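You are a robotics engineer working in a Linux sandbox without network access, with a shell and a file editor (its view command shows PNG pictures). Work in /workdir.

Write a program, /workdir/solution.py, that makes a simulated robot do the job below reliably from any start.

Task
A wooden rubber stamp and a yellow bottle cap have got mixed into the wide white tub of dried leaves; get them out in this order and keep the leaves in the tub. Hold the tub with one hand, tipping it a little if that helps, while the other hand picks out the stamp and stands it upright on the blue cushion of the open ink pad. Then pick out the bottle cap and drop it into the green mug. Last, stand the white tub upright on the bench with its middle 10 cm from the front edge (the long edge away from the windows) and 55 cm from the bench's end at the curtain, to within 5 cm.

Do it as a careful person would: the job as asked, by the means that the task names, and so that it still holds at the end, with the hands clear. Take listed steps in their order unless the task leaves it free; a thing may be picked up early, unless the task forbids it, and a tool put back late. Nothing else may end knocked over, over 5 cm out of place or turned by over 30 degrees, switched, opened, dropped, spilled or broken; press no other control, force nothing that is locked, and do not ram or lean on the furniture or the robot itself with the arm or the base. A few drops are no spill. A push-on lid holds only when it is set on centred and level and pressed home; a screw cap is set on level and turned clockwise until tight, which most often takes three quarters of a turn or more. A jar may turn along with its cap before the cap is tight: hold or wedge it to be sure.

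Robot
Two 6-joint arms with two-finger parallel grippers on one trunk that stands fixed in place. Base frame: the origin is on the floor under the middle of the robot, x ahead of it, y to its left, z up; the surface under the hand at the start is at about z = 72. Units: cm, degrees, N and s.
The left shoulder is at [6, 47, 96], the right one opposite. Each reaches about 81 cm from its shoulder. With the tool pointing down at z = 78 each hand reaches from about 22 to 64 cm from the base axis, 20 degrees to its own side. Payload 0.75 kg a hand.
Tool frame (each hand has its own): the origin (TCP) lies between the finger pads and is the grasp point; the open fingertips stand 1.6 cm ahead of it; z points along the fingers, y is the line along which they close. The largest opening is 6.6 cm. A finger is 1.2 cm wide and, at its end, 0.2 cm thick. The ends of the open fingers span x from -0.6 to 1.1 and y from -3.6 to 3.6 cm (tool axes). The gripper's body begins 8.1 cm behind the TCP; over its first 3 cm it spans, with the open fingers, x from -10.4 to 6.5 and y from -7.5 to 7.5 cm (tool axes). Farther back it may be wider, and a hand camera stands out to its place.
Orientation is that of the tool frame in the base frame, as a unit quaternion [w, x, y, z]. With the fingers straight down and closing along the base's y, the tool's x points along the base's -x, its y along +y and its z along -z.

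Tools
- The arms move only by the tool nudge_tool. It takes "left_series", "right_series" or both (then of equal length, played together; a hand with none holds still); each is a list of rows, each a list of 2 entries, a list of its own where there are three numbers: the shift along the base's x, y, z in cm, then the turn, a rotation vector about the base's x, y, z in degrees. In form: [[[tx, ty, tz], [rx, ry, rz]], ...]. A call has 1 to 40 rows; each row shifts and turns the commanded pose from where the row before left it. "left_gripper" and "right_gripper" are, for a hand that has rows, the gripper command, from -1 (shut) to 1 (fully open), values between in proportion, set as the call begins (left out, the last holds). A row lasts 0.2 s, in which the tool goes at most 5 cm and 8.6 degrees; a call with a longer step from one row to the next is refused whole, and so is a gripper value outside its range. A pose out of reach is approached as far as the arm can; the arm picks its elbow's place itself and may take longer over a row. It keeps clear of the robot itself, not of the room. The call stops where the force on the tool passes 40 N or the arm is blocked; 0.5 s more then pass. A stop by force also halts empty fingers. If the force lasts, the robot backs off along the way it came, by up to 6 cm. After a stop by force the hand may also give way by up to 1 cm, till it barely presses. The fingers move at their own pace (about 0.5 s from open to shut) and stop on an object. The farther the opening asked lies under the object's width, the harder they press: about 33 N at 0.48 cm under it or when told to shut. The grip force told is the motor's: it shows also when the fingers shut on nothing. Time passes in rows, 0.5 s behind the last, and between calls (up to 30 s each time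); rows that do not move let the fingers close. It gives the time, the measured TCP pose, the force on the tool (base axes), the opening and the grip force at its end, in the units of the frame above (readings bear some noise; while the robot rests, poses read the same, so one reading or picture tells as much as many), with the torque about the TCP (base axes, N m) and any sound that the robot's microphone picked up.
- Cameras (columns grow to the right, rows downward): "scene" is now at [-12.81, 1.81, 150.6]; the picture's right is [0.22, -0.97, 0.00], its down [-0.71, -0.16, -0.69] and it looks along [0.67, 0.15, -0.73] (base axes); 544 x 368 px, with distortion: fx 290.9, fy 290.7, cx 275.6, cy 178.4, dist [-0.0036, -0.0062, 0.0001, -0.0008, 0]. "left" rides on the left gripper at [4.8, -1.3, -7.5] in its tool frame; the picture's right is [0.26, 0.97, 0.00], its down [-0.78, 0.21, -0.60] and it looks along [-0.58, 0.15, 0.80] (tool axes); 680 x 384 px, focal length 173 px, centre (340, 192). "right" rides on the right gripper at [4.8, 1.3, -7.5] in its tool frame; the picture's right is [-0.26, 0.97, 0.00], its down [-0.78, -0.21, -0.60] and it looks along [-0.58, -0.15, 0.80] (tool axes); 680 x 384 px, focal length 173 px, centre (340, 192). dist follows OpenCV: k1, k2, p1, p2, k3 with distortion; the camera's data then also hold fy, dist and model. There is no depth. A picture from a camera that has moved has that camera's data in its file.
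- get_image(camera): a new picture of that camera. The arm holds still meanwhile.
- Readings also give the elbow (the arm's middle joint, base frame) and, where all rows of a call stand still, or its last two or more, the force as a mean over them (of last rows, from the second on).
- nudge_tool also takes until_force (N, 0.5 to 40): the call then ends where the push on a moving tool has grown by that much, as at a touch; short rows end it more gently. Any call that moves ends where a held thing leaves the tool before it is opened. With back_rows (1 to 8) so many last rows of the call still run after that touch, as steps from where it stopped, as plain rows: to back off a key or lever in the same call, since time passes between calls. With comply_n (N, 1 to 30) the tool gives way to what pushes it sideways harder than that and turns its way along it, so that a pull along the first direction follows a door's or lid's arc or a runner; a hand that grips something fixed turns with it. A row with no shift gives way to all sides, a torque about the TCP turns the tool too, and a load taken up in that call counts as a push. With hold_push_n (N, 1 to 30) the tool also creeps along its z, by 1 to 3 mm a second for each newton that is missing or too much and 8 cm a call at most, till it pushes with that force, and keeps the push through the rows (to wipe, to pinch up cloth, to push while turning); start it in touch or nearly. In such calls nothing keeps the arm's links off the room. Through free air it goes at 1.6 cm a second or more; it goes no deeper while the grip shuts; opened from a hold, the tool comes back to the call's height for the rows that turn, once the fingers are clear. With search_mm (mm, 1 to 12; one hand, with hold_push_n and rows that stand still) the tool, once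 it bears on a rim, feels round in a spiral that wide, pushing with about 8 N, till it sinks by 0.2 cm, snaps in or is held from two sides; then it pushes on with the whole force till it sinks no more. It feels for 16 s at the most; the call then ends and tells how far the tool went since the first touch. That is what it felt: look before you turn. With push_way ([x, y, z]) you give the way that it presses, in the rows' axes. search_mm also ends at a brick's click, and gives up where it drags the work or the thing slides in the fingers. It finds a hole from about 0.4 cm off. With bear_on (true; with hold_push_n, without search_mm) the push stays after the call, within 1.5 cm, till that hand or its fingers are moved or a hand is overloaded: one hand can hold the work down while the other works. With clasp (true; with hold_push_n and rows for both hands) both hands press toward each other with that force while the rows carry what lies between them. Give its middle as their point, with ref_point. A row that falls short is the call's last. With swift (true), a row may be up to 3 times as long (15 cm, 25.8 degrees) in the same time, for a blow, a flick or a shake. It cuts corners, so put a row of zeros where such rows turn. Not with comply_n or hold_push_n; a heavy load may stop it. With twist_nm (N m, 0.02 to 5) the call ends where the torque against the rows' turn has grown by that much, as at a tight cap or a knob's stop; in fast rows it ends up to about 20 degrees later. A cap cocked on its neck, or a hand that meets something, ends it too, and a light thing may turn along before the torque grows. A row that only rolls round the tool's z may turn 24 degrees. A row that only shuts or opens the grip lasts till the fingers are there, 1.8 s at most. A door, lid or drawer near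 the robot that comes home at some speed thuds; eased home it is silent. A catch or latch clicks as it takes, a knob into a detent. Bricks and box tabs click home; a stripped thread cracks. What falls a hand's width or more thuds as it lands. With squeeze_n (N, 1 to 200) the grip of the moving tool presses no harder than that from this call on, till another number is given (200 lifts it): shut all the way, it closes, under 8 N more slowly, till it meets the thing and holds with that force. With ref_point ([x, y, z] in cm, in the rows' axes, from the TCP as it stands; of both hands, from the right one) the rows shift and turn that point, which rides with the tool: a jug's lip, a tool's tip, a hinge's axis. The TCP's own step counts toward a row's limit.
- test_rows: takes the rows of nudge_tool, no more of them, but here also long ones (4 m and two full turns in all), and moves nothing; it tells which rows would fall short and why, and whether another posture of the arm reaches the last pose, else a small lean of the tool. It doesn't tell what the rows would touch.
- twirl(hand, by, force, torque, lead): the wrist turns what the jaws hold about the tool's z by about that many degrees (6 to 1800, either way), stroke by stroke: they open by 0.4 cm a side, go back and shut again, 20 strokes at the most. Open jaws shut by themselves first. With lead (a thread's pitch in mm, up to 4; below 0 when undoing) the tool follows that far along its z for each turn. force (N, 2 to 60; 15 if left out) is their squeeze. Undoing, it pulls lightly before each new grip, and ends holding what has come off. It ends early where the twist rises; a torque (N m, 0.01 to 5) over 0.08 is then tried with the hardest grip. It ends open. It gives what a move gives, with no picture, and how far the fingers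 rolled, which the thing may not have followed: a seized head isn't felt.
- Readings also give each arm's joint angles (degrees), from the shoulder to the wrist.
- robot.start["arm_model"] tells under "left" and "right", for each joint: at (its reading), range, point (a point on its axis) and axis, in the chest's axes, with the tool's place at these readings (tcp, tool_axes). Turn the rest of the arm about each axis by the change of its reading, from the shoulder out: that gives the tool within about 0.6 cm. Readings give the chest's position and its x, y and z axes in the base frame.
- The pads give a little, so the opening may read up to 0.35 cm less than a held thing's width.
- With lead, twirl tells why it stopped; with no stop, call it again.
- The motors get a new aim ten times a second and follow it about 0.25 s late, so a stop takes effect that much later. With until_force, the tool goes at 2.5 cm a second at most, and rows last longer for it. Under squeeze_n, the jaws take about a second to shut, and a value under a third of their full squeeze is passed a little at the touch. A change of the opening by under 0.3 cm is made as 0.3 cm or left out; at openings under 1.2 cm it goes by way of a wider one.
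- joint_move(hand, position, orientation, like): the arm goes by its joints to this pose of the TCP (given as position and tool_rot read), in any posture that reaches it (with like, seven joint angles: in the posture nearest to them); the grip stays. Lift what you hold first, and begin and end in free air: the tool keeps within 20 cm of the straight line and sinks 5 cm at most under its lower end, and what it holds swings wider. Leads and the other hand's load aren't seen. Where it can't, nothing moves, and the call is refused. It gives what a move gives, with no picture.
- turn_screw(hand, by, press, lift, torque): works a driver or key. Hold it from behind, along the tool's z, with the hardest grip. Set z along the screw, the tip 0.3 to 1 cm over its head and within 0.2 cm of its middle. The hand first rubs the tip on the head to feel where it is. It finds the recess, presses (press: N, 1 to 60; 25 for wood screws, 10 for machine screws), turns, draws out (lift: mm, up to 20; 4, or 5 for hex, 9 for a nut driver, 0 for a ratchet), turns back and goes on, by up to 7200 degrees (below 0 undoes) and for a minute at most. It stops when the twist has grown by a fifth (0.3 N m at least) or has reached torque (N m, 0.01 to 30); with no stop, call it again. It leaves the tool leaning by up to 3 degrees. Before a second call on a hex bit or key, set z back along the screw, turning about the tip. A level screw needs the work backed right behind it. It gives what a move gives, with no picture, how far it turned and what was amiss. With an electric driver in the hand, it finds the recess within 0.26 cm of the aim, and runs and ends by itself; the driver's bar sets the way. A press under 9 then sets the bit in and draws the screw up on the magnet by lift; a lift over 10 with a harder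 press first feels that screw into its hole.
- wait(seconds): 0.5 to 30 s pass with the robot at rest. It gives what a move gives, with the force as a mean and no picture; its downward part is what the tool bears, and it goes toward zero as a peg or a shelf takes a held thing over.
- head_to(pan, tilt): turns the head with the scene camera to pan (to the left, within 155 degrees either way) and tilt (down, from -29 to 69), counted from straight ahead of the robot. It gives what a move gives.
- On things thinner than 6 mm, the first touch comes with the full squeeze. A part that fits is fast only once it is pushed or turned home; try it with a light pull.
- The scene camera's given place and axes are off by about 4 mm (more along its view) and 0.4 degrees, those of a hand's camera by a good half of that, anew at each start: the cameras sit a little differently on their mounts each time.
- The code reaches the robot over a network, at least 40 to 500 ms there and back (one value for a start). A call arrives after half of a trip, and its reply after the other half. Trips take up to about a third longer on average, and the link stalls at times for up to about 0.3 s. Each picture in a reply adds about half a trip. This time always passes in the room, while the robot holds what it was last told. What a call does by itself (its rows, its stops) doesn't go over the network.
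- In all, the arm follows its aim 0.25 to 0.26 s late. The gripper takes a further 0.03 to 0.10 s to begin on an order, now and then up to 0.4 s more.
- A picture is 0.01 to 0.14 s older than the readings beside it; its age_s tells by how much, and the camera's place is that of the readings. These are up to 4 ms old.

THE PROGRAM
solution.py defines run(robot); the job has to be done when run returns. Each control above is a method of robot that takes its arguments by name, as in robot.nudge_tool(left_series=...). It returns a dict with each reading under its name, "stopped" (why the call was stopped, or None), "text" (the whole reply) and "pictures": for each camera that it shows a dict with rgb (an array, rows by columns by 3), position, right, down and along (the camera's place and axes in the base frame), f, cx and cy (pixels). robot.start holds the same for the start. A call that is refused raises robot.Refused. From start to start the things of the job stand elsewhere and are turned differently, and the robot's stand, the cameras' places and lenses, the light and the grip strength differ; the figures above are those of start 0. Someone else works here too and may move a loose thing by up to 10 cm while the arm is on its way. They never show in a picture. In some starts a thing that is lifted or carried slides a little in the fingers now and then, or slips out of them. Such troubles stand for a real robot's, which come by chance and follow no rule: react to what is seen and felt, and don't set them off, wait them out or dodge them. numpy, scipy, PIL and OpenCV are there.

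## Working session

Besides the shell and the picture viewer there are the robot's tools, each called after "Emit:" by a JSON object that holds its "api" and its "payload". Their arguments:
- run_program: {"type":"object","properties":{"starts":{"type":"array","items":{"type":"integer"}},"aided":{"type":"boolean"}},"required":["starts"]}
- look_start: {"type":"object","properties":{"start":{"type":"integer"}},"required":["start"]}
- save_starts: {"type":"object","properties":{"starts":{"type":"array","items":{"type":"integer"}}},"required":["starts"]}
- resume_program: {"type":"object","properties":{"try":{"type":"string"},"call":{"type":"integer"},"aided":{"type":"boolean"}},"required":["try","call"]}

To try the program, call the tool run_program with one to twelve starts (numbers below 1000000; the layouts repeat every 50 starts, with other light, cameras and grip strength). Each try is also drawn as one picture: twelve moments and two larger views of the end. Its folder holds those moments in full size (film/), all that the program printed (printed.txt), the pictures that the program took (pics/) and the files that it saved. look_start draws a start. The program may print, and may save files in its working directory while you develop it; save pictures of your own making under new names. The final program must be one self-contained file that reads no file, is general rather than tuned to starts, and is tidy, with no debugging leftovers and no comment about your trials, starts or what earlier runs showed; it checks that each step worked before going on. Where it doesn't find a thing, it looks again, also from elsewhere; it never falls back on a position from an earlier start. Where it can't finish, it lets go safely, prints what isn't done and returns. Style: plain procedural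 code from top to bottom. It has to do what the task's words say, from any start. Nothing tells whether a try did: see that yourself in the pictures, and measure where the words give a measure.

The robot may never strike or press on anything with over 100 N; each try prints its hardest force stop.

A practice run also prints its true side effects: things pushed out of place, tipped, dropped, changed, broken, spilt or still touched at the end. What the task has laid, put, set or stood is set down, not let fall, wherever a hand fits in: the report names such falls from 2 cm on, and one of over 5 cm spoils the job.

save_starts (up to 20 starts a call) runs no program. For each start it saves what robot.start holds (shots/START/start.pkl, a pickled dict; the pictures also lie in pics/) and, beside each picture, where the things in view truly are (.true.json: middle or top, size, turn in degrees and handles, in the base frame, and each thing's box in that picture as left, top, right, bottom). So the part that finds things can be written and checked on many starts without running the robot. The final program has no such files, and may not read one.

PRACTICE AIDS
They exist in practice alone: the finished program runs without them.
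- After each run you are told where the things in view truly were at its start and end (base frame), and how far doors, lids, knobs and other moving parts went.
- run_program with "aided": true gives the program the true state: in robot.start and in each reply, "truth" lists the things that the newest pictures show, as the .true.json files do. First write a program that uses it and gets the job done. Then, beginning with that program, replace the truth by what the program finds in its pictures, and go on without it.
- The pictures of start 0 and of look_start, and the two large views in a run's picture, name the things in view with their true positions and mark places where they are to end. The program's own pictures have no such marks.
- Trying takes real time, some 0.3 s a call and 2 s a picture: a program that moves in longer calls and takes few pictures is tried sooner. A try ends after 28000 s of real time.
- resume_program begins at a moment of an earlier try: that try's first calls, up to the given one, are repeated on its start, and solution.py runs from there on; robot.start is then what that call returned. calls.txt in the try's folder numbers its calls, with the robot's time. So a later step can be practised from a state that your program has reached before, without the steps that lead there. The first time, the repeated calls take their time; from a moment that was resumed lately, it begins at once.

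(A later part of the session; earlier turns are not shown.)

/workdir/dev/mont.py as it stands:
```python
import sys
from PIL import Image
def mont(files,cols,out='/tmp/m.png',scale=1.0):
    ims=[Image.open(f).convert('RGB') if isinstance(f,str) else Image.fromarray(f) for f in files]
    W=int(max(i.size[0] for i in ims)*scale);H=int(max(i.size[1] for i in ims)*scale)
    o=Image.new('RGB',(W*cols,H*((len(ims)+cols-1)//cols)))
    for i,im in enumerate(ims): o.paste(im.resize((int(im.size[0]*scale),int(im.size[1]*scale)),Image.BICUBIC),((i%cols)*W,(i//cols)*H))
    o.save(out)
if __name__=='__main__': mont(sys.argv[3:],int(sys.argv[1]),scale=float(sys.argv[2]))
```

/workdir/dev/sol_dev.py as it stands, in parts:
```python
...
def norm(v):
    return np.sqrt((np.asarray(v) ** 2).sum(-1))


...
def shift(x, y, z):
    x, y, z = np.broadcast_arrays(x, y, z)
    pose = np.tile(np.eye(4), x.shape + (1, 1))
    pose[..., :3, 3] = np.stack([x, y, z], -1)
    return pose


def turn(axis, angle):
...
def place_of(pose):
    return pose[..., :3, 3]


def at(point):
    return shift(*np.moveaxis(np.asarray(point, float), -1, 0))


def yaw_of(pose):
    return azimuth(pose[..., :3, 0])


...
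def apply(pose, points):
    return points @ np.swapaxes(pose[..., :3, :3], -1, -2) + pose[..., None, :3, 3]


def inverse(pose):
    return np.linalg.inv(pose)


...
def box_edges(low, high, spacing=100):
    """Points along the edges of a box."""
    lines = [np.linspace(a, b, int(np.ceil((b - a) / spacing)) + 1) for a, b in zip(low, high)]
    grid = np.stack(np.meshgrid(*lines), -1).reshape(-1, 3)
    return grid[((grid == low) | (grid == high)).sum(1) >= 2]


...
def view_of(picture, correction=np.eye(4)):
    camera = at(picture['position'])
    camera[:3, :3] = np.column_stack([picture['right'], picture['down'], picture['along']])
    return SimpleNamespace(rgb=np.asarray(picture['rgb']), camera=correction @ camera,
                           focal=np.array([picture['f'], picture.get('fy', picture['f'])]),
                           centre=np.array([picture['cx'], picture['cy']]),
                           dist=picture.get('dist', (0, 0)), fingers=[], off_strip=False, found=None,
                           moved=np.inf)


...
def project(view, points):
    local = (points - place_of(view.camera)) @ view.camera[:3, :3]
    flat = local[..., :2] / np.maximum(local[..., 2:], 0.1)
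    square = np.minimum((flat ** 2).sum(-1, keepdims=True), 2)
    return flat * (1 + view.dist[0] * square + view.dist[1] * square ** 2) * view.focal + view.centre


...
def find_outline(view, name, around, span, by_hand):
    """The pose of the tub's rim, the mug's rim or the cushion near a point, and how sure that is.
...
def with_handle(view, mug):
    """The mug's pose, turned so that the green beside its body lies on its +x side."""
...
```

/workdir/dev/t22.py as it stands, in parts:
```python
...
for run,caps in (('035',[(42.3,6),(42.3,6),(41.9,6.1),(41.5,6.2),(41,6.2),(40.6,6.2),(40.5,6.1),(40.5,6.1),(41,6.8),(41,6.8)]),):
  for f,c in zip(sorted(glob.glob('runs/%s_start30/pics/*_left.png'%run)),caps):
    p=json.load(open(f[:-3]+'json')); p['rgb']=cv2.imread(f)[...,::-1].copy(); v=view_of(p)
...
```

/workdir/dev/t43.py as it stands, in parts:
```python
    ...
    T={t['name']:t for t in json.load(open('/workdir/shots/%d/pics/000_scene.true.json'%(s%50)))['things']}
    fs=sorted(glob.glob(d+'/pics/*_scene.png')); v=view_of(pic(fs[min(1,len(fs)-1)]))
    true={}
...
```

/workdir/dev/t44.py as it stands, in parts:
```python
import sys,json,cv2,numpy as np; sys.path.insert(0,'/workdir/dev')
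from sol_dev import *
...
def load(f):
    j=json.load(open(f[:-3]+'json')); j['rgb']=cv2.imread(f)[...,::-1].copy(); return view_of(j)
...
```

Emit:
{"api": "run_program", "payload": {"starts": [303,308,313,317,322,326,330,335,338,347], "aided": false}}

```text
start 303: the program ran to its end; ended at 348 s after 179 calls; force stops 0; side effects: none; picture: runs/052_start303/film.png
truly, at the start (base frame, cm): leaf tub middle [39.6, 1.1, 74.8], turned -90.0 degrees; rubber stamp middle [40.6, 1.3, 76.3], turned -89.0 degrees; pad top [29.8, 13.9, 73.4], turned -28.0 degrees; lid middle [37.3, 1.0, 73.0], turned -90.0 degrees; mug middle [34.5, -22.6, 76.7], turned -105.0 degrees; packing bench top [53.5, -11.0, 72.0], turned -90.0 degrees; ink pad middle [31.5, 17.1, 72.8], turned -28.0 degrees; crimping iron jaw middle [55.1, 5.7, 73.5], turned to 16.0 degrees (shut 16.0, open 0.0); unsealed tea bag middle [54.9, 21.3, 72.5], its own corners [[57.1, 25.3, 72.6], [51.7, 24.6, 72.6], [52.7, 17.6, 72.5], [58.1, 18.4, 72.5]], 100% lying open; mini crimping iron middle [58.2, 3.8, 73.5], turned 93.0 degrees; leaf sack middle [67.7, -25.7, 90.8], turned -90.0 degrees
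truly, at the end (base frame, cm): leaf tub middle [27.6, -0.4, 74.8], turned -156.0 degrees; rubber stamp middle [29.8, 13.5, 77.3], turned 163.0 degrees; pad top [29.8, 13.9, 73.4], turned -28.0 degrees; mug middle [40.6, -28.5, 76.7], turned -103.0 degrees; packing bench top [53.5, -11.0, 72.0], turned -90.0 degrees; ink pad middle [31.5, 17.1, 72.8], turned -28.0 degrees; crimping iron cord middle [60.2, -39.0, 72.9]; unsealed tea bag middle [54.9, 21.3, 72.5], its own corners [[57.1, 25.3, 72.6], [51.7, 24.6, 72.6], [52.7, 17.6, 72.5], [58.1, 18.4, 72.5]], 100% lying open; leaf sack middle [67.7, -25.7, 90.8], turned -90.0 degrees; dried leaf middle [67.1, 45.4, 72.4], turned -28.0 degrees
truly, parts that move: crimping iron jaw turns from 16 (shut) to 0 (open) degrees: 16 at the start, 16 to 16 on the way, 16 at the end; scale lid turns from 0 (shut) to 180 (open) degrees: 180 at the start, 180 to 180 on the way, 180 at the end; crimping iron switch slides from 0 (shut) to 7 (open) mm: 7 at the start, 7 to 7 on the way, 7 at the end; scale power key slides from 0 (shut) to 2 (open) mm: -0 at the start, -0 to -0 on the way, -0 at the end; scale tare key slides from 0 (shut) to 2 (open) mm: -0 at the start, -0 to -0 on the way, -0 at the end
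Done: the stamp is on the cushion, the cap in the mug and the tub at its place.

start 308: the program ran to its end; ended at 331 s after 176 calls; force stops 0; side effects: none; picture: runs/052_start308/film.png
truly, at the start (base frame, cm): leaf tub middle [44.6, 1.1, 74.8], turned -90.0 degrees; rubber stamp middle [45.6, 1.3, 76.3], turned -89.0 degrees; pad top [36.7, 26.8, 73.4], turned -158.0 degrees; lid middle [42.3, 1.0, 73.0], turned -90.0 degrees; mug middle [48.3, -14.1, 76.7], turned 89.0 degrees; packing bench top [58.5, -11.0, 72.0], turned -90.0 degrees; ink pad middle [38.1, 23.4, 72.8], turned -158.0 degrees; unsealed tea bag middle [59.9, 21.3, 72.5], its own corners [[62.1, 25.3, 72.6], [56.7, 24.6, 72.6], [57.7, 17.7, 72.5], [63.1, 18.4, 72.5]], 100% lying open; crimping iron jaw middle [60.1, 5.7, 73.5], turned to 16.0 degrees (shut 16.0, open 0.0); mini crimping iron middle [63.2, 3.8, 73.5], turned 93.0 degrees
truly, at the end (base frame, cm): leaf tub middle [33.6, 0.1, 74.8], turned -159.0 degrees; rubber stamp middle [36.2, 26.7, 77.3], turned -152.0 degrees; pad top [36.7, 26.7, 73.4], turned -158.0 degrees; mug middle [48.3, -14.1, 76.7], turned 89.0 degrees; packing bench top [58.5, -11.0, 72.0], turned -90.0 degrees; ink pad middle [38.1, 23.4, 72.8], turned -158.0 degrees; unsealed tea bag middle [59.9, 21.3, 72.5], its own corners [[62.1, 25.3, 72.6], [56.7, 24.6, 72.6], [57.7, 17.7, 72.5], [63.1, 18.4, 72.5]], 100% lying open; crimping iron cord middle [65.3, -39.0, 72.9]
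truly, parts that move: crimping iron jaw turns from 16 (shut) to 0 (open) degrees: 16 at the start, 16 to 16 on the way, 16 at the end; scale lid turns from 0 (shut) to 180 (open) degrees: 180 at the start, 180 to 180 on the way, 180 at the end; scale power key slides from 0 (shut) to 2 (open) mm: -0 at the start, -0 to -0 on the way, -0 at the end; scale tare key slides from 0 (shut) to 2 (open) mm: -0 at the start, -0 to -0 on the way, -0 at the end; crimping iron switch slides from 0 (shut) to 7 (open) mm: 7 at the start, 7 to 7 on the way, 7 at the end
Done: the stamp is on the cushion, the cap in the mug and the tub at its place.

start 313: the program ran to its end; ended at 347 s after 172 calls; force stops 0; side effects: none; picture: runs/052_start313/film.png
truly, at the start (base frame, cm): leaf tub middle [39.6, 6.1, 74.8], turned -90.0 degrees; rubber stamp middle [40.6, 6.3, 76.3], turned -89.0 degrees; pad top [39.3, 39.1, 73.4], turned 148.0 degrees; lid middle [37.3, 6.0, 73.0], turned -90.0 degrees; mug middle [38.1, -24.0, 76.7], turned 167.0 degrees; packing bench top [53.5, -6.0, 72.0], turned -90.0 degrees; ink pad middle [37.4, 36.0, 72.8], turned 148.0 degrees; unsealed tea bag middle [54.9, 26.3, 72.5], its own corners [[57.1, 30.3, 72.6], [51.7, 29.6, 72.6], [52.7, 22.7, 72.5], [58.1, 23.4, 72.5]], 100% lying open; crimping iron jaw middle [55.1, 10.7, 73.5], turned to 16.0 degrees (shut 16.0, open 0.0); leaf sack middle [67.7, -20.7, 90.8], turned -90.0 degrees; mini crimping iron middle [58.2, 8.8, 73.5], turned 93.0 degrees; plastic plate middle [71.5, 26.0, 73.4], turned -90.0 degrees; plastic spoon middle [71.9, 22.6, 73.0], turned 71.0 degrees; scale lid middle [65.8, 2.3, 73.9], turned to 180.0 degrees (shut 0.0, open 180.0);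 pocket scale middle [66.4, 8.3, 73.2], turned -96.0 degrees; crimping iron cord middle [60.3, -34.0, 72.9]
truly, at the end (base frame, cm): leaf tub middle [27.8, 5.2, 74.8], turned -114.0 degrees; rubber stamp middle [39.5, 39.1, 77.3], turned -31.0 degrees; pad top [39.4, 39.1, 73.4], turned 148.0 degrees; mug middle [38.1, -24.0, 76.7], turned 167.0 degrees; packing bench top [53.5, -6.0, 72.0], turned -90.0 degrees; ink pad middle [37.4, 36.0, 72.8], turned 148.0 degrees; unsealed tea bag middle [54.9, 26.3, 72.5], its own corners [[57.1, 30.3, 72.6], [51.7, 29.6, 72.6], [52.7, 22.7, 72.5], [58.1, 23.4, 72.5]], 100% lying open; crimping iron cord middle [60.3, -34.0, 72.9]; leaf sack middle [67.7, -20.7, 90.8], turned -90.0 degrees; crimping iron plug middle [60.0, -65.5, 76.4], turned -180.0 degrees
truly, parts that move: crimping iron jaw turns from 16 (shut) to 0 (open) degrees: 16 at the start, 16 to 16 on the way, 16 at the end; scale lid turns from 0 (shut) to 180 (open) degrees: 180 at the start, 180 to 180 on the way, 180 at the end; scale power key slides from 0 (shut) to 2 (open) mm: -0 at the start, -0 to -0 on the way, -0 at the end; scale tare key slides from 0 (shut) to 2 (open) mm: -0 at the start, -0 to -0 on the way, -0 at the end; crimping iron switch slides from 0 (shut) to 7 (open) mm: 7 at the start, 7 to 7 on the way, 7 at the end
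Done: the stamp is on the cushion, the cap in the mug and the tub at its place.

start 317: the program ran to its end; ended at 313 s after 178 calls; force stops 0; side effects: none; picture: runs/052_start317/film.png
truly, at the start (base frame, cm): leaf tub middle [39.6, -3.9, 74.8], turned -90.0 degrees; rubber stamp middle [40.6, -3.7, 76.3], turned -89.0 degrees; pad top [39.1, 18.5, 73.4], turned 29.0 degrees; lid middle [37.3, -4.0, 73.0], turned -90.0 degrees; mug middle [42.6, -27.8, 76.7], turned -24.0 degrees; packing bench top [53.5, -16.0, 72.0], turned -90.0 degrees; ink pad middle [37.4, 21.7, 72.8], turned 29.0 degrees; leaf sack middle [67.7, -30.7, 90.8], turned -90.0 degrees; crimping iron jaw middle [55.1, 0.7, 73.5], turned to 16.0 degrees (shut 16.0, open 0.0); unsealed tea bag middle [54.9, 16.3, 72.5], its own corners [[57.1, 20.3, 72.6], [51.7, 19.6, 72.6], [52.7, 12.6, 72.5], [58.1, 13.4, 72.5]], 100% lying open
truly, at the end (base frame, cm): leaf tub middle [27.9, -4.8, 74.8], turned -145.0 degrees; rubber stamp middle [39.2, 18.4, 77.3], turned -146.0 degrees; pad top [39.2, 18.5, 73.4], turned 29.0 degrees; mug middle [42.6, -27.8, 76.7], turned -24.0 degrees; packing bench top [53.5, -16.0, 72.0], turned -90.0 degrees; ink pad middle [37.4, 21.7, 72.8], turned 29.0 degrees; crimping iron cord middle [60.2, -44.0, 72.9]; dried leaf middle [59.5, 39.8, 72.4], turned 15.0 degrees; leaf sack middle [67.7, -30.7, 90.8], turned -90.0 degrees; unsealed tea bag middle [54.9, 16.3, 72.5], its own corners [[57.1, 20.3, 72.6], [51.7, 19.6, 72.6], [52.7, 12.6, 72.5], [58.1, 13.4, 72.5]], 100% lying open; dried leaf middle [65.1, 47.8, 72.4], turned -55.0 degrees
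truly, parts that move: crimping iron jaw turns from 16 (shut) to 0 (open) degrees: 16 at the start, 16 to 16 on the way, 16 at the end; scale lid turns from 0 (shut) to 180 (open) degrees: 180 at the start, 180 to 180 on the way, 180 at the end; scale power key slides from 0 (shut) to 2 (open) mm: -0 at the start, -0 to -0 on the way, -0 at the end; scale tare key slides from 0 (shut) to 2 (open) mm: -0 at the start, -0 to -0 on the way, -0 at the end; crimping iron switch slides from 0 (shut) to 7 (open) mm: 7 at the start, 7 to 7 on the way, 7 at the end
Done: the stamp is on the cushion, the cap in the mug and the tub at its place.

start 322: the program ran to its end; ended at 324 s after 170 calls; force stops 0; side effects: none; picture: runs/052_start322/film.png
truly, at the start (base frame, cm): leaf tub middle [39.6, 1.1, 74.8], turned -90.0 degrees; rubber stamp middle [40.6, 1.3, 76.3], turned -89.0 degrees; pad top [24.7, 22.0, 73.4], turned -14.0 degrees; lid middle [37.3, 1.0, 73.0], turned -90.0 degrees; mug middle [38.2, -21.9, 76.7], turned -9.0 degrees; packing bench top [53.5, -11.0, 72.0], turned -90.0 degrees; leaf sack middle [67.7, -25.7, 90.8], turned -90.0 degrees; ink pad middle [25.6, 25.5, 72.8], turned -14.0 degrees; crimping iron jaw middle [55.1, 5.7, 73.5], turned to 16.0 degrees (shut 16.0, open 0.0); mini crimping iron middle [58.2, 3.8, 73.5], turned 93.0 degrees; crimping iron cord middle [60.2, -39.0, 72.9]; scale lid middle [65.8, -2.7, 73.9], turned to 180.0 degrees (shut 0.0, open 180.0); pocket scale middle [66.4, 3.3, 73.2], turned -96.0 degrees
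truly, at the end (base frame, cm): leaf tub middle [28.5, 0.2, 74.8], turned -149.0 degrees; rubber stamp middle [24.1, 22.6, 77.3], turned 169.0 degrees; pad top [24.8, 22.0, 73.4], turned -14.0 degrees; mug middle [38.2, -21.9, 76.7], turned -9.0 degrees; packing bench top [53.5, -11.0, 72.0], turned -90.0 degrees; ink pad middle [25.6, 25.5, 72.8], turned -14.0 degrees; crimping iron cord middle [60.2, -39.0, 72.9]; unsealed tea bag middle [54.9, 21.3, 72.5], its own corners [[57.1, 25.3, 72.6], [51.7, 24.6, 72.6], [52.7, 17.6, 72.5], [58.1, 18.4, 72.5]], 100% lying open; leaf sack middle [67.7, -25.7, 90.8], turned -90.0 degrees; dried leaf middle [65.1, 52.8, 72.4], turned -55.0 degrees
truly, parts that move: crimping iron jaw turns from 16 (shut) to 0 (open) degrees: 16 at the start, 16 to 16 on the way, 16 at the end; scale lid turns from 0 (shut) to 180 (open) degrees: 180 at the start, 180 to 180 on the way, 180 at the end; crimping iron switch slides from 0 (shut) to 7 (open) mm: 7 at the start, 7 to 7 on the way, 7 at the end; scale power key slides from 0 (shut) to 2 (open) mm: -0 at the start, -0 to -0 on the way, -0 at the end; scale tare key slides from 0 (shut) to 2 (open) mm: -0 at the start, -0 to -0 on the way, -0 at the end
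Done: the stamp is on the cushion, the cap in the mug and the tub at its place.

start 326: the program ran to its end; ended at 417 s after 210 calls; force stops 0; side effects: none; picture: runs/052_start326/film.png
truly, at the start (base frame, cm): leaf tub middle [44.6, -3.9, 74.8], turned -90.0 degrees; rubber stamp middle [45.6, -3.7, 76.3], turned -89.0 degrees; pad top [43.4, 15.6, 73.4], turned 165.0 degrees; lid middle [42.3, -4.0, 73.0], turned -90.0 degrees; mug middle [42.8, -25.3, 76.7], turned 57.0 degrees; packing bench top [58.5, -16.0, 72.0], turned -90.0 degrees; ink pad middle [42.5, 12.1, 72.8], turned 165.0 degrees; unsealed tea bag middle [59.9, 16.3, 72.5], its own corners [[62.1, 20.3, 72.6], [56.7, 19.6, 72.6], [57.7, 12.7, 72.5], [63.1, 13.4, 72.5]], 100% lying open; crimping iron jaw middle [60.1, 0.7, 73.5], turned to 16.0 degrees (shut 16.0, open 0.0); mini crimping iron middle [63.2, -1.2, 73.5], turned 93.0 degrees
truly, at the end (base frame, cm): leaf tub middle [35.0, -5.0, 74.8], turned 162.0 degrees; rubber stamp middle [43.9, 15.3, 77.3], turned -28.0 degrees; pad top [43.4, 15.6, 73.4], turned 165.0 degrees; mug middle [42.8, -25.3, 76.7], turned 57.0 degrees; packing bench top [58.5, -16.0, 72.0], turned -90.0 degrees; ink pad middle [42.5, 12.1, 72.8], turned 165.0 degrees; crimping iron cord middle [65.3, -44.0, 72.9]; dried leaf middle [64.5, 39.8, 72.4], turned 15.0 degrees; leaf sack middle [72.7, -30.7, 90.8], turned -90.0 degrees
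truly, parts that move: crimping iron jaw turns from 16 (shut) to 0 (open) degrees: 16 at the start, 16 to 16 on the way, 16 at the end; scale lid turns from 0 (shut) to 180 (open) degrees: 180 at the start, 180 to 180 on the way, 180 at the end; scale power key slides from 0 (shut) to 2 (open) mm: -0 at the start, -0 to -0 on the way, -0 at the end; scale tare key slides from 0 (shut) to 2 (open) mm: -0 at the start, -0 to -0 on the way, -0 at the end; crimping iron switch slides from 0 (shut) to 7 (open) mm: 7 at the start, 7 to 7 on the way, 7 at the end
Done: the stamp is on the cushion, the cap in the mug and the tub at its place.

start 330: the program ran to its end; ended at 436 s after 201 calls; force stops 0; side effects: none; picture: runs/052_start330/film.png
truly, at the start (base frame, cm): leaf tub middle [44.6, 6.1, 74.8], turned -90.0 degrees; rubber stamp middle [45.6, 6.3, 76.3], turned -89.0 degrees; pad top [49.4, 33.1, 73.4], turned 154.0 degrees; lid middle [42.3, 6.0, 73.0], turned -90.0 degrees; mug middle [47.4, -21.3, 76.7], turned -29.0 degrees; packing bench top [58.5, -6.0, 72.0], turned -90.0 degrees; ink pad middle [47.8, 29.9, 72.8], turned 154.0 degrees; unsealed tea bag middle [59.9, 26.3, 72.5], its own corners [[62.1, 30.3, 72.6], [56.7, 29.6, 72.6], [57.7, 22.6, 72.5], [63.1, 23.4, 72.5]], 100% lying open; crimping iron jaw middle [60.1, 10.7, 73.5], turned to 16.0 degrees (shut 16.0, open 0.0); leaf sack middle [72.7, -20.7, 90.8], turned -90.0 degrees; mini crimping iron middle [63.2, 8.8, 73.5], turned 93.0 degrees
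truly, at the end (base frame, cm): leaf tub middle [33.7, 5.0, 74.8], turned -47.0 degrees; rubber stamp middle [50.1, 33.0, 77.3], turned -27.0 degrees; pad top [49.4, 33.2, 73.4], turned 154.0 degrees; mug middle [47.4, -21.3, 76.7], turned -29.0 degrees; packing bench top [58.5, -6.0, 72.0], turned -90.0 degrees; ink pad middle [47.8, 29.9, 72.8], turned 154.0 degrees; unsealed tea bag middle [59.9, 26.3, 72.5], its own corners [[62.1, 30.3, 72.6], [56.7, 29.6, 72.6], [57.7, 22.6, 72.5], [63.1, 23.4, 72.5]], 100% lying open; dried leaf middle [65.2, 44.4, 72.4], turned -15.0 degrees; crimping iron cord middle [65.2, -34.0, 72.9]; dried leaf middle [64.5, 49.8, 72.4], turned 15.0 degrees
truly, parts that move: crimping iron jaw turns from 16 (shut) to 0 (open) degrees: 16 at the start, 16 to 16 on the way, 16 at the end; scale lid turns from 0 (shut) to 180 (open) degrees: 180 at the start, 180 to 180 on the way, 180 at the end; scale power key slides from 0 (shut) to 2 (open) mm: -0 at the start, -0 to -0 on the way, -0 at the end; scale tare key slides from 0 (shut) to 2 (open) mm: -0 at the start, -0 to -0 on the way, -0 at the end; crimping iron switch slides from 0 (shut) to 7 (open) mm: 7 at the start, 7 to 7 on the way, 7 at the end
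Done: the stamp is on the cushion, the cap in the mug and the tub at its place.

start 335: the program ran to its end; ended at 331 s after 175 calls; force stops 0; side effects: none; picture: runs/052_start335/film.png
truly, at the start (base frame, cm): leaf tub middle [44.6, 1.1, 74.8], turned -90.0 degrees; rubber stamp middle [45.6, 1.3, 76.3], turned -89.0 degrees; pad top [42.8, 27.9, 73.4], turned 112.0 degrees; lid middle [42.3, 1.0, 73.0], turned -90.0 degrees; mug middle [42.4, -17.4, 76.7], turned 101.0 degrees; packing bench top [58.5, -11.0, 72.0], turned -90.0 degrees; ink pad middle [39.4, 26.5, 72.8], turned 112.0 degrees; crimping iron jaw middle [60.1, 5.7, 73.5], turned to 16.0 degrees (shut 16.0, open 0.0); unsealed tea bag middle [59.9, 21.3, 72.5], its own corners [[62.1, 25.3, 72.6], [56.7, 24.6, 72.6], [57.7, 17.6, 72.5], [63.1, 18.4, 72.5]], 100% lying open; mini crimping iron middle [63.2, 3.8, 73.5], turned 93.0 degrees
truly, at the end (base frame, cm): leaf tub middle [32.9, -0.4, 74.8], turned 120.0 degrees; rubber stamp middle [43.1, 27.4, 77.3], turned -70.0 degrees; pad top [42.8, 27.8, 73.4], turned 112.0 degrees; mug middle [42.4, -17.4, 76.7], turned 101.0 degrees; packing bench top [58.5, -11.0, 72.0], turned -90.0 degrees; ink pad middle [39.5, 26.5, 72.8], turned 112.0 degrees; crimping iron cord middle [65.2, -39.0, 72.9]; unsealed tea bag middle [59.9, 21.3, 72.5], its own corners [[62.1, 25.3, 72.6], [56.7, 24.6, 72.6], [57.7, 17.6, 72.5], [63.1, 18.4, 72.5]], 100% lying open; leaf sack middle [72.7, -25.7, 90.8], turned -90.0 degrees
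truly, parts that move: crimping iron jaw turns from 16 (shut) to 0 (open) degrees: 16 at the start, 16 to 16 on the way, 16 at the end; scale lid turns from 0 (shut) to 180 (open) degrees: 180 at the start, 180 to 180 on the way, 180 at the end; scale power key slides from 0 (shut) to 2 (open) mm: -0 at the start, -0 to -0 on the way, -0 at the end; scale tare key slides from 0 (shut) to 2 (open) mm: -0 at the start, -0 to -0 on the way, -0 at the end; crimping iron switch slides from 0 (shut) to 7 (open) mm: 7 at the start, 7 to 7 on the way, 7 at the end
Done: the stamp is on the cushion, the cap in the mug and the tub at its place.

start 338: the program ran to its end; ended at 404 s after 212 calls; force stops 0; side effects: none; picture: runs/052_start338/film.png
truly, at the start (base frame, cm): leaf tub middle [44.6, -3.9, 74.8], turned -90.0 degrees; rubber stamp middle [45.6, -3.7, 76.3], turned -89.0 degrees; pad top [42.0, 26.5, 73.4], turned 172.0 degrees; lid middle [42.3, -4.0, 73.0], turned -90.0 degrees; mug middle [44.0, -21.4, 76.7], turned -164.0 degrees; packing bench top [58.5, -16.0, 72.0], turned -90.0 degrees; ink pad middle [41.5, 22.9, 72.8], turned 172.0 degrees; crimping iron jaw middle [60.1, 0.7, 73.5], turned to 16.0 degrees (shut 16.0, open 0.0)
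truly, at the end (base frame, cm): leaf tub middle [34.0, -5.4, 74.8], turned 127.0 degrees; rubber stamp middle [42.4, 26.3, 77.3], turned 175.0 degrees; pad top [42.0, 26.5, 73.4], turned 172.0 degrees; mug middle [44.0, -21.4, 76.7], turned -164.0 degrees; packing bench top [58.5, -16.0, 72.0], turned -90.0 degrees; ink pad middle [41.5, 22.9, 72.8], turned 172.0 degrees; crimping iron cord middle [65.3, -44.0, 72.9]; leaf sack middle [72.7, -30.7, 90.8], turned -90.0 degrees; unsealed tea bag middle [59.9, 16.3, 72.5], its own corners [[62.1, 20.3, 72.6], [56.7, 19.6, 72.6], [57.7, 12.7, 72.5], [63.1, 13.4, 72.5]], 100% lying open
truly, parts that move: crimping iron jaw turns from 16 (shut) to 0 (open) degrees: 16 at the start, 16 to 16 on the way, 16 at the end; scale lid turns from 0 (shut) to 180 (open) degrees: 180 at the start, 180 to 180 on the way, 180 at the end; scale power key slides from 0 (shut) to 2 (open) mm: -0 at the start, -0 to -0 on the way, -0 at the end; scale tare key slides from 0 (shut) to 2 (open) mm: -0 at the start, -0 to -0 on the way, -0 at the end; crimping iron switch slides from 0 (shut) to 7 (open) mm: 7 at the start, 7 to 7 on the way, 7 at the end
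Done: the stamp is on the cushion, the cap in the mug and the tub at its place.

start 347: the program ran to its end; ended at 340 s after 175 calls; force stops 0; side effects: none; picture: runs/052_start347/film.png
truly, at the start (base frame, cm): leaf tub middle [44.6, 6.1, 74.8], turned -90.0 degrees; rubber stamp middle [45.6, 6.3, 76.3], turned -89.0 degrees; pad top [36.0, 25.8, 73.4], turned -119.0 degrees; lid middle [42.3, 6.0, 73.0], turned -90.0 degrees; mug middle [48.4, -14.1, 76.7], turned -179.0 degrees; packing bench top [58.5, -6.0, 72.0], turned -90.0 degrees; ink pad middle [39.2, 24.1, 72.8], turned -119.0 degrees; crimping iron jaw middle [60.1, 10.7, 73.5], turned to 16.0 degrees (shut 16.0, open 0.0); leaf sack middle [72.7, -20.7, 90.8], turned -90.0 degrees; unsealed tea bag middle [59.9, 26.3, 72.5], its own corners [[62.1, 30.3, 72.6], [56.7, 29.6, 72.6], [57.7, 22.7, 72.5], [63.1, 23.4, 72.5]], 100% lying open; mini crimping iron middle [63.2, 8.8, 73.5], turned 93.0 degrees
truly, at the end (base frame, cm): leaf tub middle [33.0, 5.0, 74.8], turned -150.0 degrees; rubber stamp middle [36.2, 25.5, 77.3], turned -114.0 degrees; pad top [36.0, 25.8, 73.4], turned -119.0 degrees; mug middle [48.4, -14.4, 76.7], turned -171.0 degrees; packing bench top [58.5, -6.0, 72.0], turned -90.0 degrees; ink pad middle [39.2, 24.1, 72.8], turned -119.0 degrees; unsealed tea bag middle [59.9, 26.3, 72.5], its own corners [[62.1, 30.3, 72.6], [56.7, 29.6, 72.6], [57.7, 22.7, 72.5], [63.1, 23.4, 72.5]], 100% lying open; crimping iron cord middle [65.3, -34.0, 72.9]
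truly, parts that move: crimping iron jaw turns from 16 (shut) to 0 (open) degrees: 16 at the start, 16 to 16 on the way, 16 at the end; scale lid turns from 0 (shut) to 180 (open) degrees: 180 at the start, 180 to 180 on the way, 180 at the end; scale power key slides from 0 (shut) to 2 (open) mm: -0 at the start, -0 to -0 on the way, -0 at the end; scale tare key slides from 0 (shut) to 2 (open) mm: -0 at the start, -0 to -0 on the way, -0 at the end; crimping iron switch slides from 0 (shut) to 7 (open) mm: 7 at the start, 7 to 7 on the way, 7 at the end
Done: the stamp is on the cushion, the cap in the mug and the tub at its place.
```

```bash
cd /workdir && cat > dev/t45.py <<'EOF'
import sys,glob,json,os,cv2,numpy as np; sys.path.insert(0,'/workdir/dev')
from mont import mont
from sol_dev import *
def pic(f):
    j=json.load(open(f[:-3]+'json')); j['rgb']=cv2.imread(f)[...,::-1].copy(); return j
# start: bench xy, tub xy, stamp xy yaw, pad xy yaw, mug xy
E={303:((53.5,-11),(27.6,-.4),(29.8,13.5,163),(29.8,13.9,-28),(40.6,-28.5)),308:((58.5,-11),(33.6,.1),(36.2,26.7,-152),(36.7,26.7,-158),(48.3,-14.1)),
313:((53.5,-6),(27.8,5.2),(39.5,39.1,-31),(39.4,39.1,148),(38.1,-24)),317:((53.5,-16),(27.9,-4.8),(39.2,18.4,-146),(39.2,18.5,29),(42.6,-27.8)),
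322:((53.5,-11),(28.5,.2),(24.1,22.6,169),(24.8,22,-14),(38.2,-21.9)),326:((58.5,-16),(35,-5),(43.9,15.3,-28),(43.4,15.6,165),(42.8,-25.3)),
330:((58.5,-6),(33.7,5),(50.1,33,-27),(49.4,33.2,154),(47.4,-21.3)),335:((58.5,-11),(32.9,-.4),(43.1,27.4,-70),(42.8,27.8,112),(42.4,-17.4)),
338:((58.5,-16),(34,-5.4),(42.4,26.3,175),(42,26.5,172),(44,-21.4)),347:((58.5,-6),(33,5),(36.2,25.5,-114),(36,25.8,-119),(48.4,-14.4))}
ims=[]
def crop(p,pt,r,label):
    u=project(view_of(p),np.array(pt,float)); im=cv2.resize(cv2.getRectSubPix(p['rgb'],(2*r[0],2*r[1]),(float(u[0]),float(u[1]))),(int(190*r[0]/r[1]),190),interpolation=cv2.INTER_CUBIC)
    cv2.putText(im,label,(3,184),0,0.5,(255,255,0),1); return im
for s,(b,t,st,pd,m) in E.items():
    goal=np.array([b[0]-25.5,b[1]+11])
    c=apply(inverse(shift(pd[0],pd[1],0)@turn('z',pd[2]))@shift(st[0],st[1],0)@turn('z',st[2]),box_edges((-3.1,-1.3,0),(3.1,1.3,1)))
    print(s,'tub off goal %.1f'%norm(np.array(t)-goal),'stamp off middle %.1f'%norm(np.subtract(st[:2],pd[:2])),'margin on cushion',(np.array([4.8,2.9])-abs(c[:,:2]).max(0)).round(1))
    d='runs/052_start%d/pics/'%s
    R=[pic(f) for f in sorted(glob.glob(d+'*_right.png'))]
    mugs=[p for p in R if norm(np.array(p['position'][:2])-m)<5 and p['position'][2]>88]
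    L=pic(sorted(glob.glob(d+'*_left.png'))[-1]); Sc=pic(sorted(glob.glob(d+'*_scene.png'))[-1])
    ims.append(np.hstack([crop(mugs[-1],(*m,77),(70,70),'%d'%s),crop(L,(*pd[:2],75),(80,80),''),crop(Sc,(t[0]+4,t[1],73),(82,60),'')]))
mont(ims,2,scale=1)
EOF
python dev/t45.py; cmp solution.py runs/052_start303/solution.py && echo same
```

```text
303 tub off goal 0.6 stamp off middle 0.4 margin on cushion [1.3 0.7]
308 tub off goal 0.6 stamp off middle 0.5 margin on cushion [1.1 1.1]
313 tub off goal 0.3 stamp off middle 0.1 margin on cushion [1.6 1.5]
317 tub off goal 0.2 stamp off middle 0.1 margin on cushion [1.6 1.2]
322 tub off goal 0.5 stamp off middle 0.9 margin on cushion [0.8 1. ]
326 tub off goal 2.0 stamp off middle 0.6 margin on cushion [0.9 0.8]
330 tub off goal 0.7 stamp off middle 0.7 margin on cushion [1.  1.4]
335 tub off goal 0.4 stamp off middle 0.5 margin on cushion [1.2 1.4]
338 tub off goal 1.1 stamp off middle 0.4 margin on cushion [1.2 1.3]
347 tub off goal 0.0 stamp off middle 0.4 margin on cushion [1.4 1. ]
same
```

View /tmp/m.png

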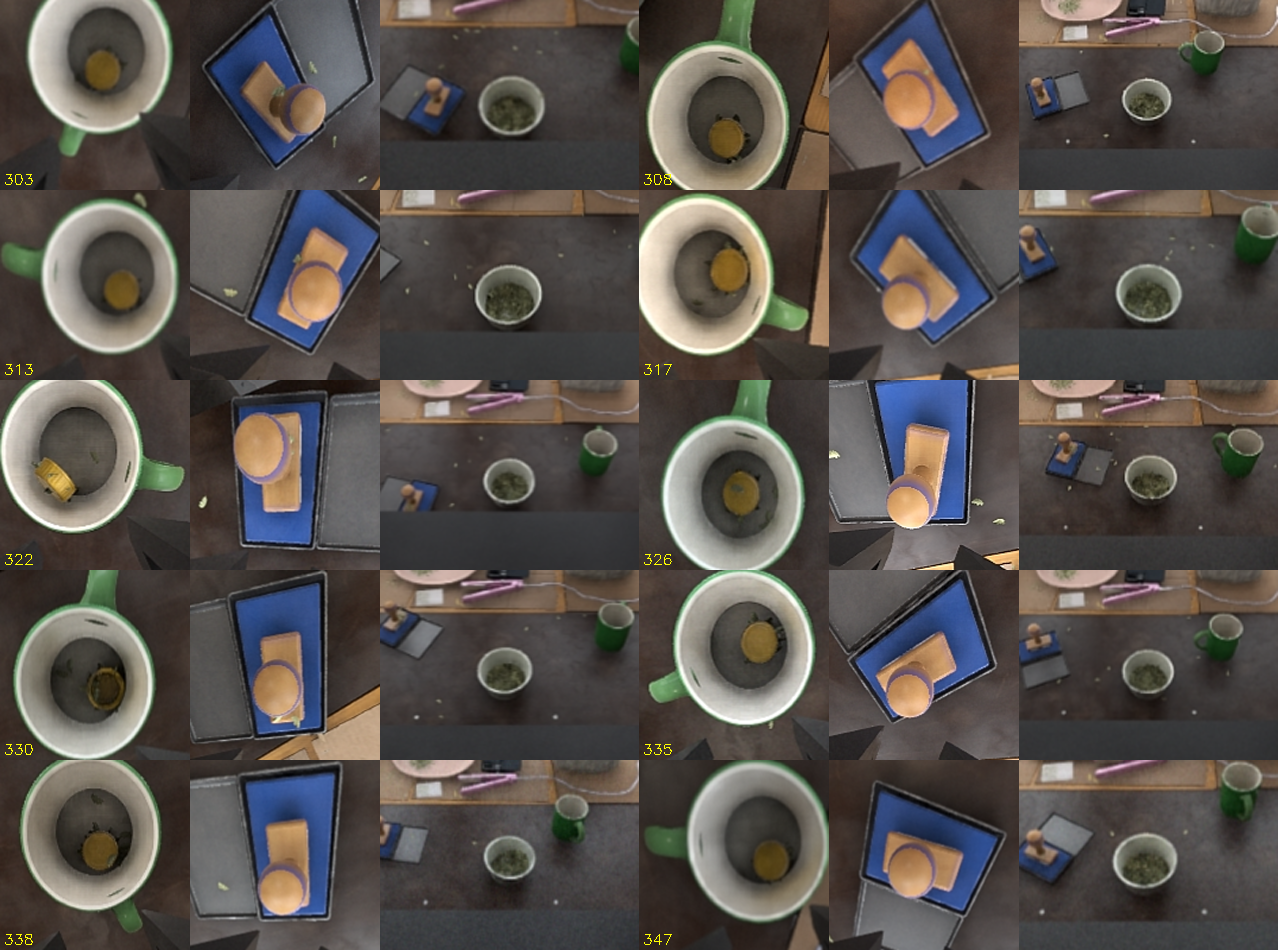

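```bash
cd /workdir && cat > dev/t46.py <<'EOF'
import sys,glob,json,os,cv2,numpy as np; sys.path.insert(0,'/workdir/dev')
from mont import mont
from sol_dev import *
def pic(f):
    j=json.load(open(f[:-3]+'json')); j['rgb']=cv2.imread(f)[...,::-1].copy(); return j
for d in sys.argv[1:]:
    fs=[f for f in sorted(glob.glob('runs/%s/pics/*.png'%d)) if not os.path.basename(f).startswith('000')]
    ts=[l.split()[1] for l in open('runs/%s/calls.txt'%d) if 'get_image' in l]
    print(d)
    for f,t in zip(fs,ts):
        p=pic(f)
        if 'scene' in f:
            v=view_of(p); pose,share=find_outline(v,'mug',np.array((41,0)),(21,50),False)
            print('  ',t,os.path.basename(f),'mug',place_of(pose)[:2].round(1),'handle',round(yaw_of(with_handle(v,at(place_of(pose))))),round(share,2))
        elif 'right' in f: print('  ',t,os.path.basename(f),'camera',np.round(p['position']))
EOF
python dev/t46.py 052_start303 052_start347
```

```text
052_start303
   8.3 005_scene.png mug [ 34.4 -21.2] handle -102 0.82
   30.7 017_scene.png mug [ 34.4 -21.2] handle -102 0.82
   37.2 021_right.png camera [ 41. -11.  91.]
   40.7 023_right.png camera [36. -5. 90.]
   136.4 085_right.png camera [34. -3. 94.]
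   150.3 090_scene.png mug [ 40.4 -27. ] handle -102 0.82
   191.5 118_scene.png mug [ 40.4 -27. ] handle -102 0.81
   197.9 121_right.png camera [33. -8. 94.]
   206.5 126_scene.png mug [ 40.4 -27. ] handle -102 0.82
   237.8 148_right.png camera [38. -2. 90.]
   240.4 150_right.png camera [38. -1. 87.]
   261.6 160_right.png camera [ 46. -24.  98.]
   264.4 162_right.png camera [ 39. -22.  93.]
   267.9 165_right.png camera [ 39. -22.  89.]
   282.6 174_right.png camera [ 42. -25.  96.]
   289.0 178_scene.png mug [ 40.4 -27. ] handle -102 0.81
   291.7 180_scene.png mug [ 40.4 -27. ] handle -102 0.82
   328.9 204_scene.png mug [ 40.4 -27. ] handle -102 0.82
   330.9 206_scene.png mug [ 40.4 -27. ] handle -102 0.82
052_start347
   8.2 005_scene.png mug [ 50.3 -13.8] handle 126 0.81
   29.5 017_scene.png mug [ 50.3 -13.8] handle -174 0.78
   39.5 021_right.png camera [35.  1. 93.]
   42.1 023_right.png camera [44. -3. 89.]
   134.9 078_right.png camera [40.  0. 94.]
   150.0 083_scene.png mug [ 50.3 -13.8] handle 0 0.8
   192.5 110_scene.png mug [ 50.3 -13.8] handle -174 0.8
   198.9 113_right.png camera [33. -8. 94.]
   207.4 118_scene.png mug [ 50.3 -13.8] handle 180 0.8
   238.7 140_right.png camera [38. -2. 90.]
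   241.2 142_right.png camera [38. -1. 88.]
   264.6 154_right.png camera [ 50. -17.  98.]
   267.4 156_right.png camera [48. -9. 93.]
   270.8 160_right.png camera [ 48. -10.  89.]
   285.0 168_right.png camera [ 50. -13.  96.]
   292.1 173_scene.png mug [ 50.2 -13.8] handle -168 0.81
   294.8 175_scene.png mug [ 50.2 -13.8] handle -168 0.7
   300.4 178_right.png camera [ 32. -10.  96.]
   302.9 180_right.png camera [32. -8. 88.]
   328.7 198_scene.png mug [ 50.2 -13.8] handle -168 0.74
   330.6 200_scene.png mug [ 50.3 -13.8] handle -168 0.81
```

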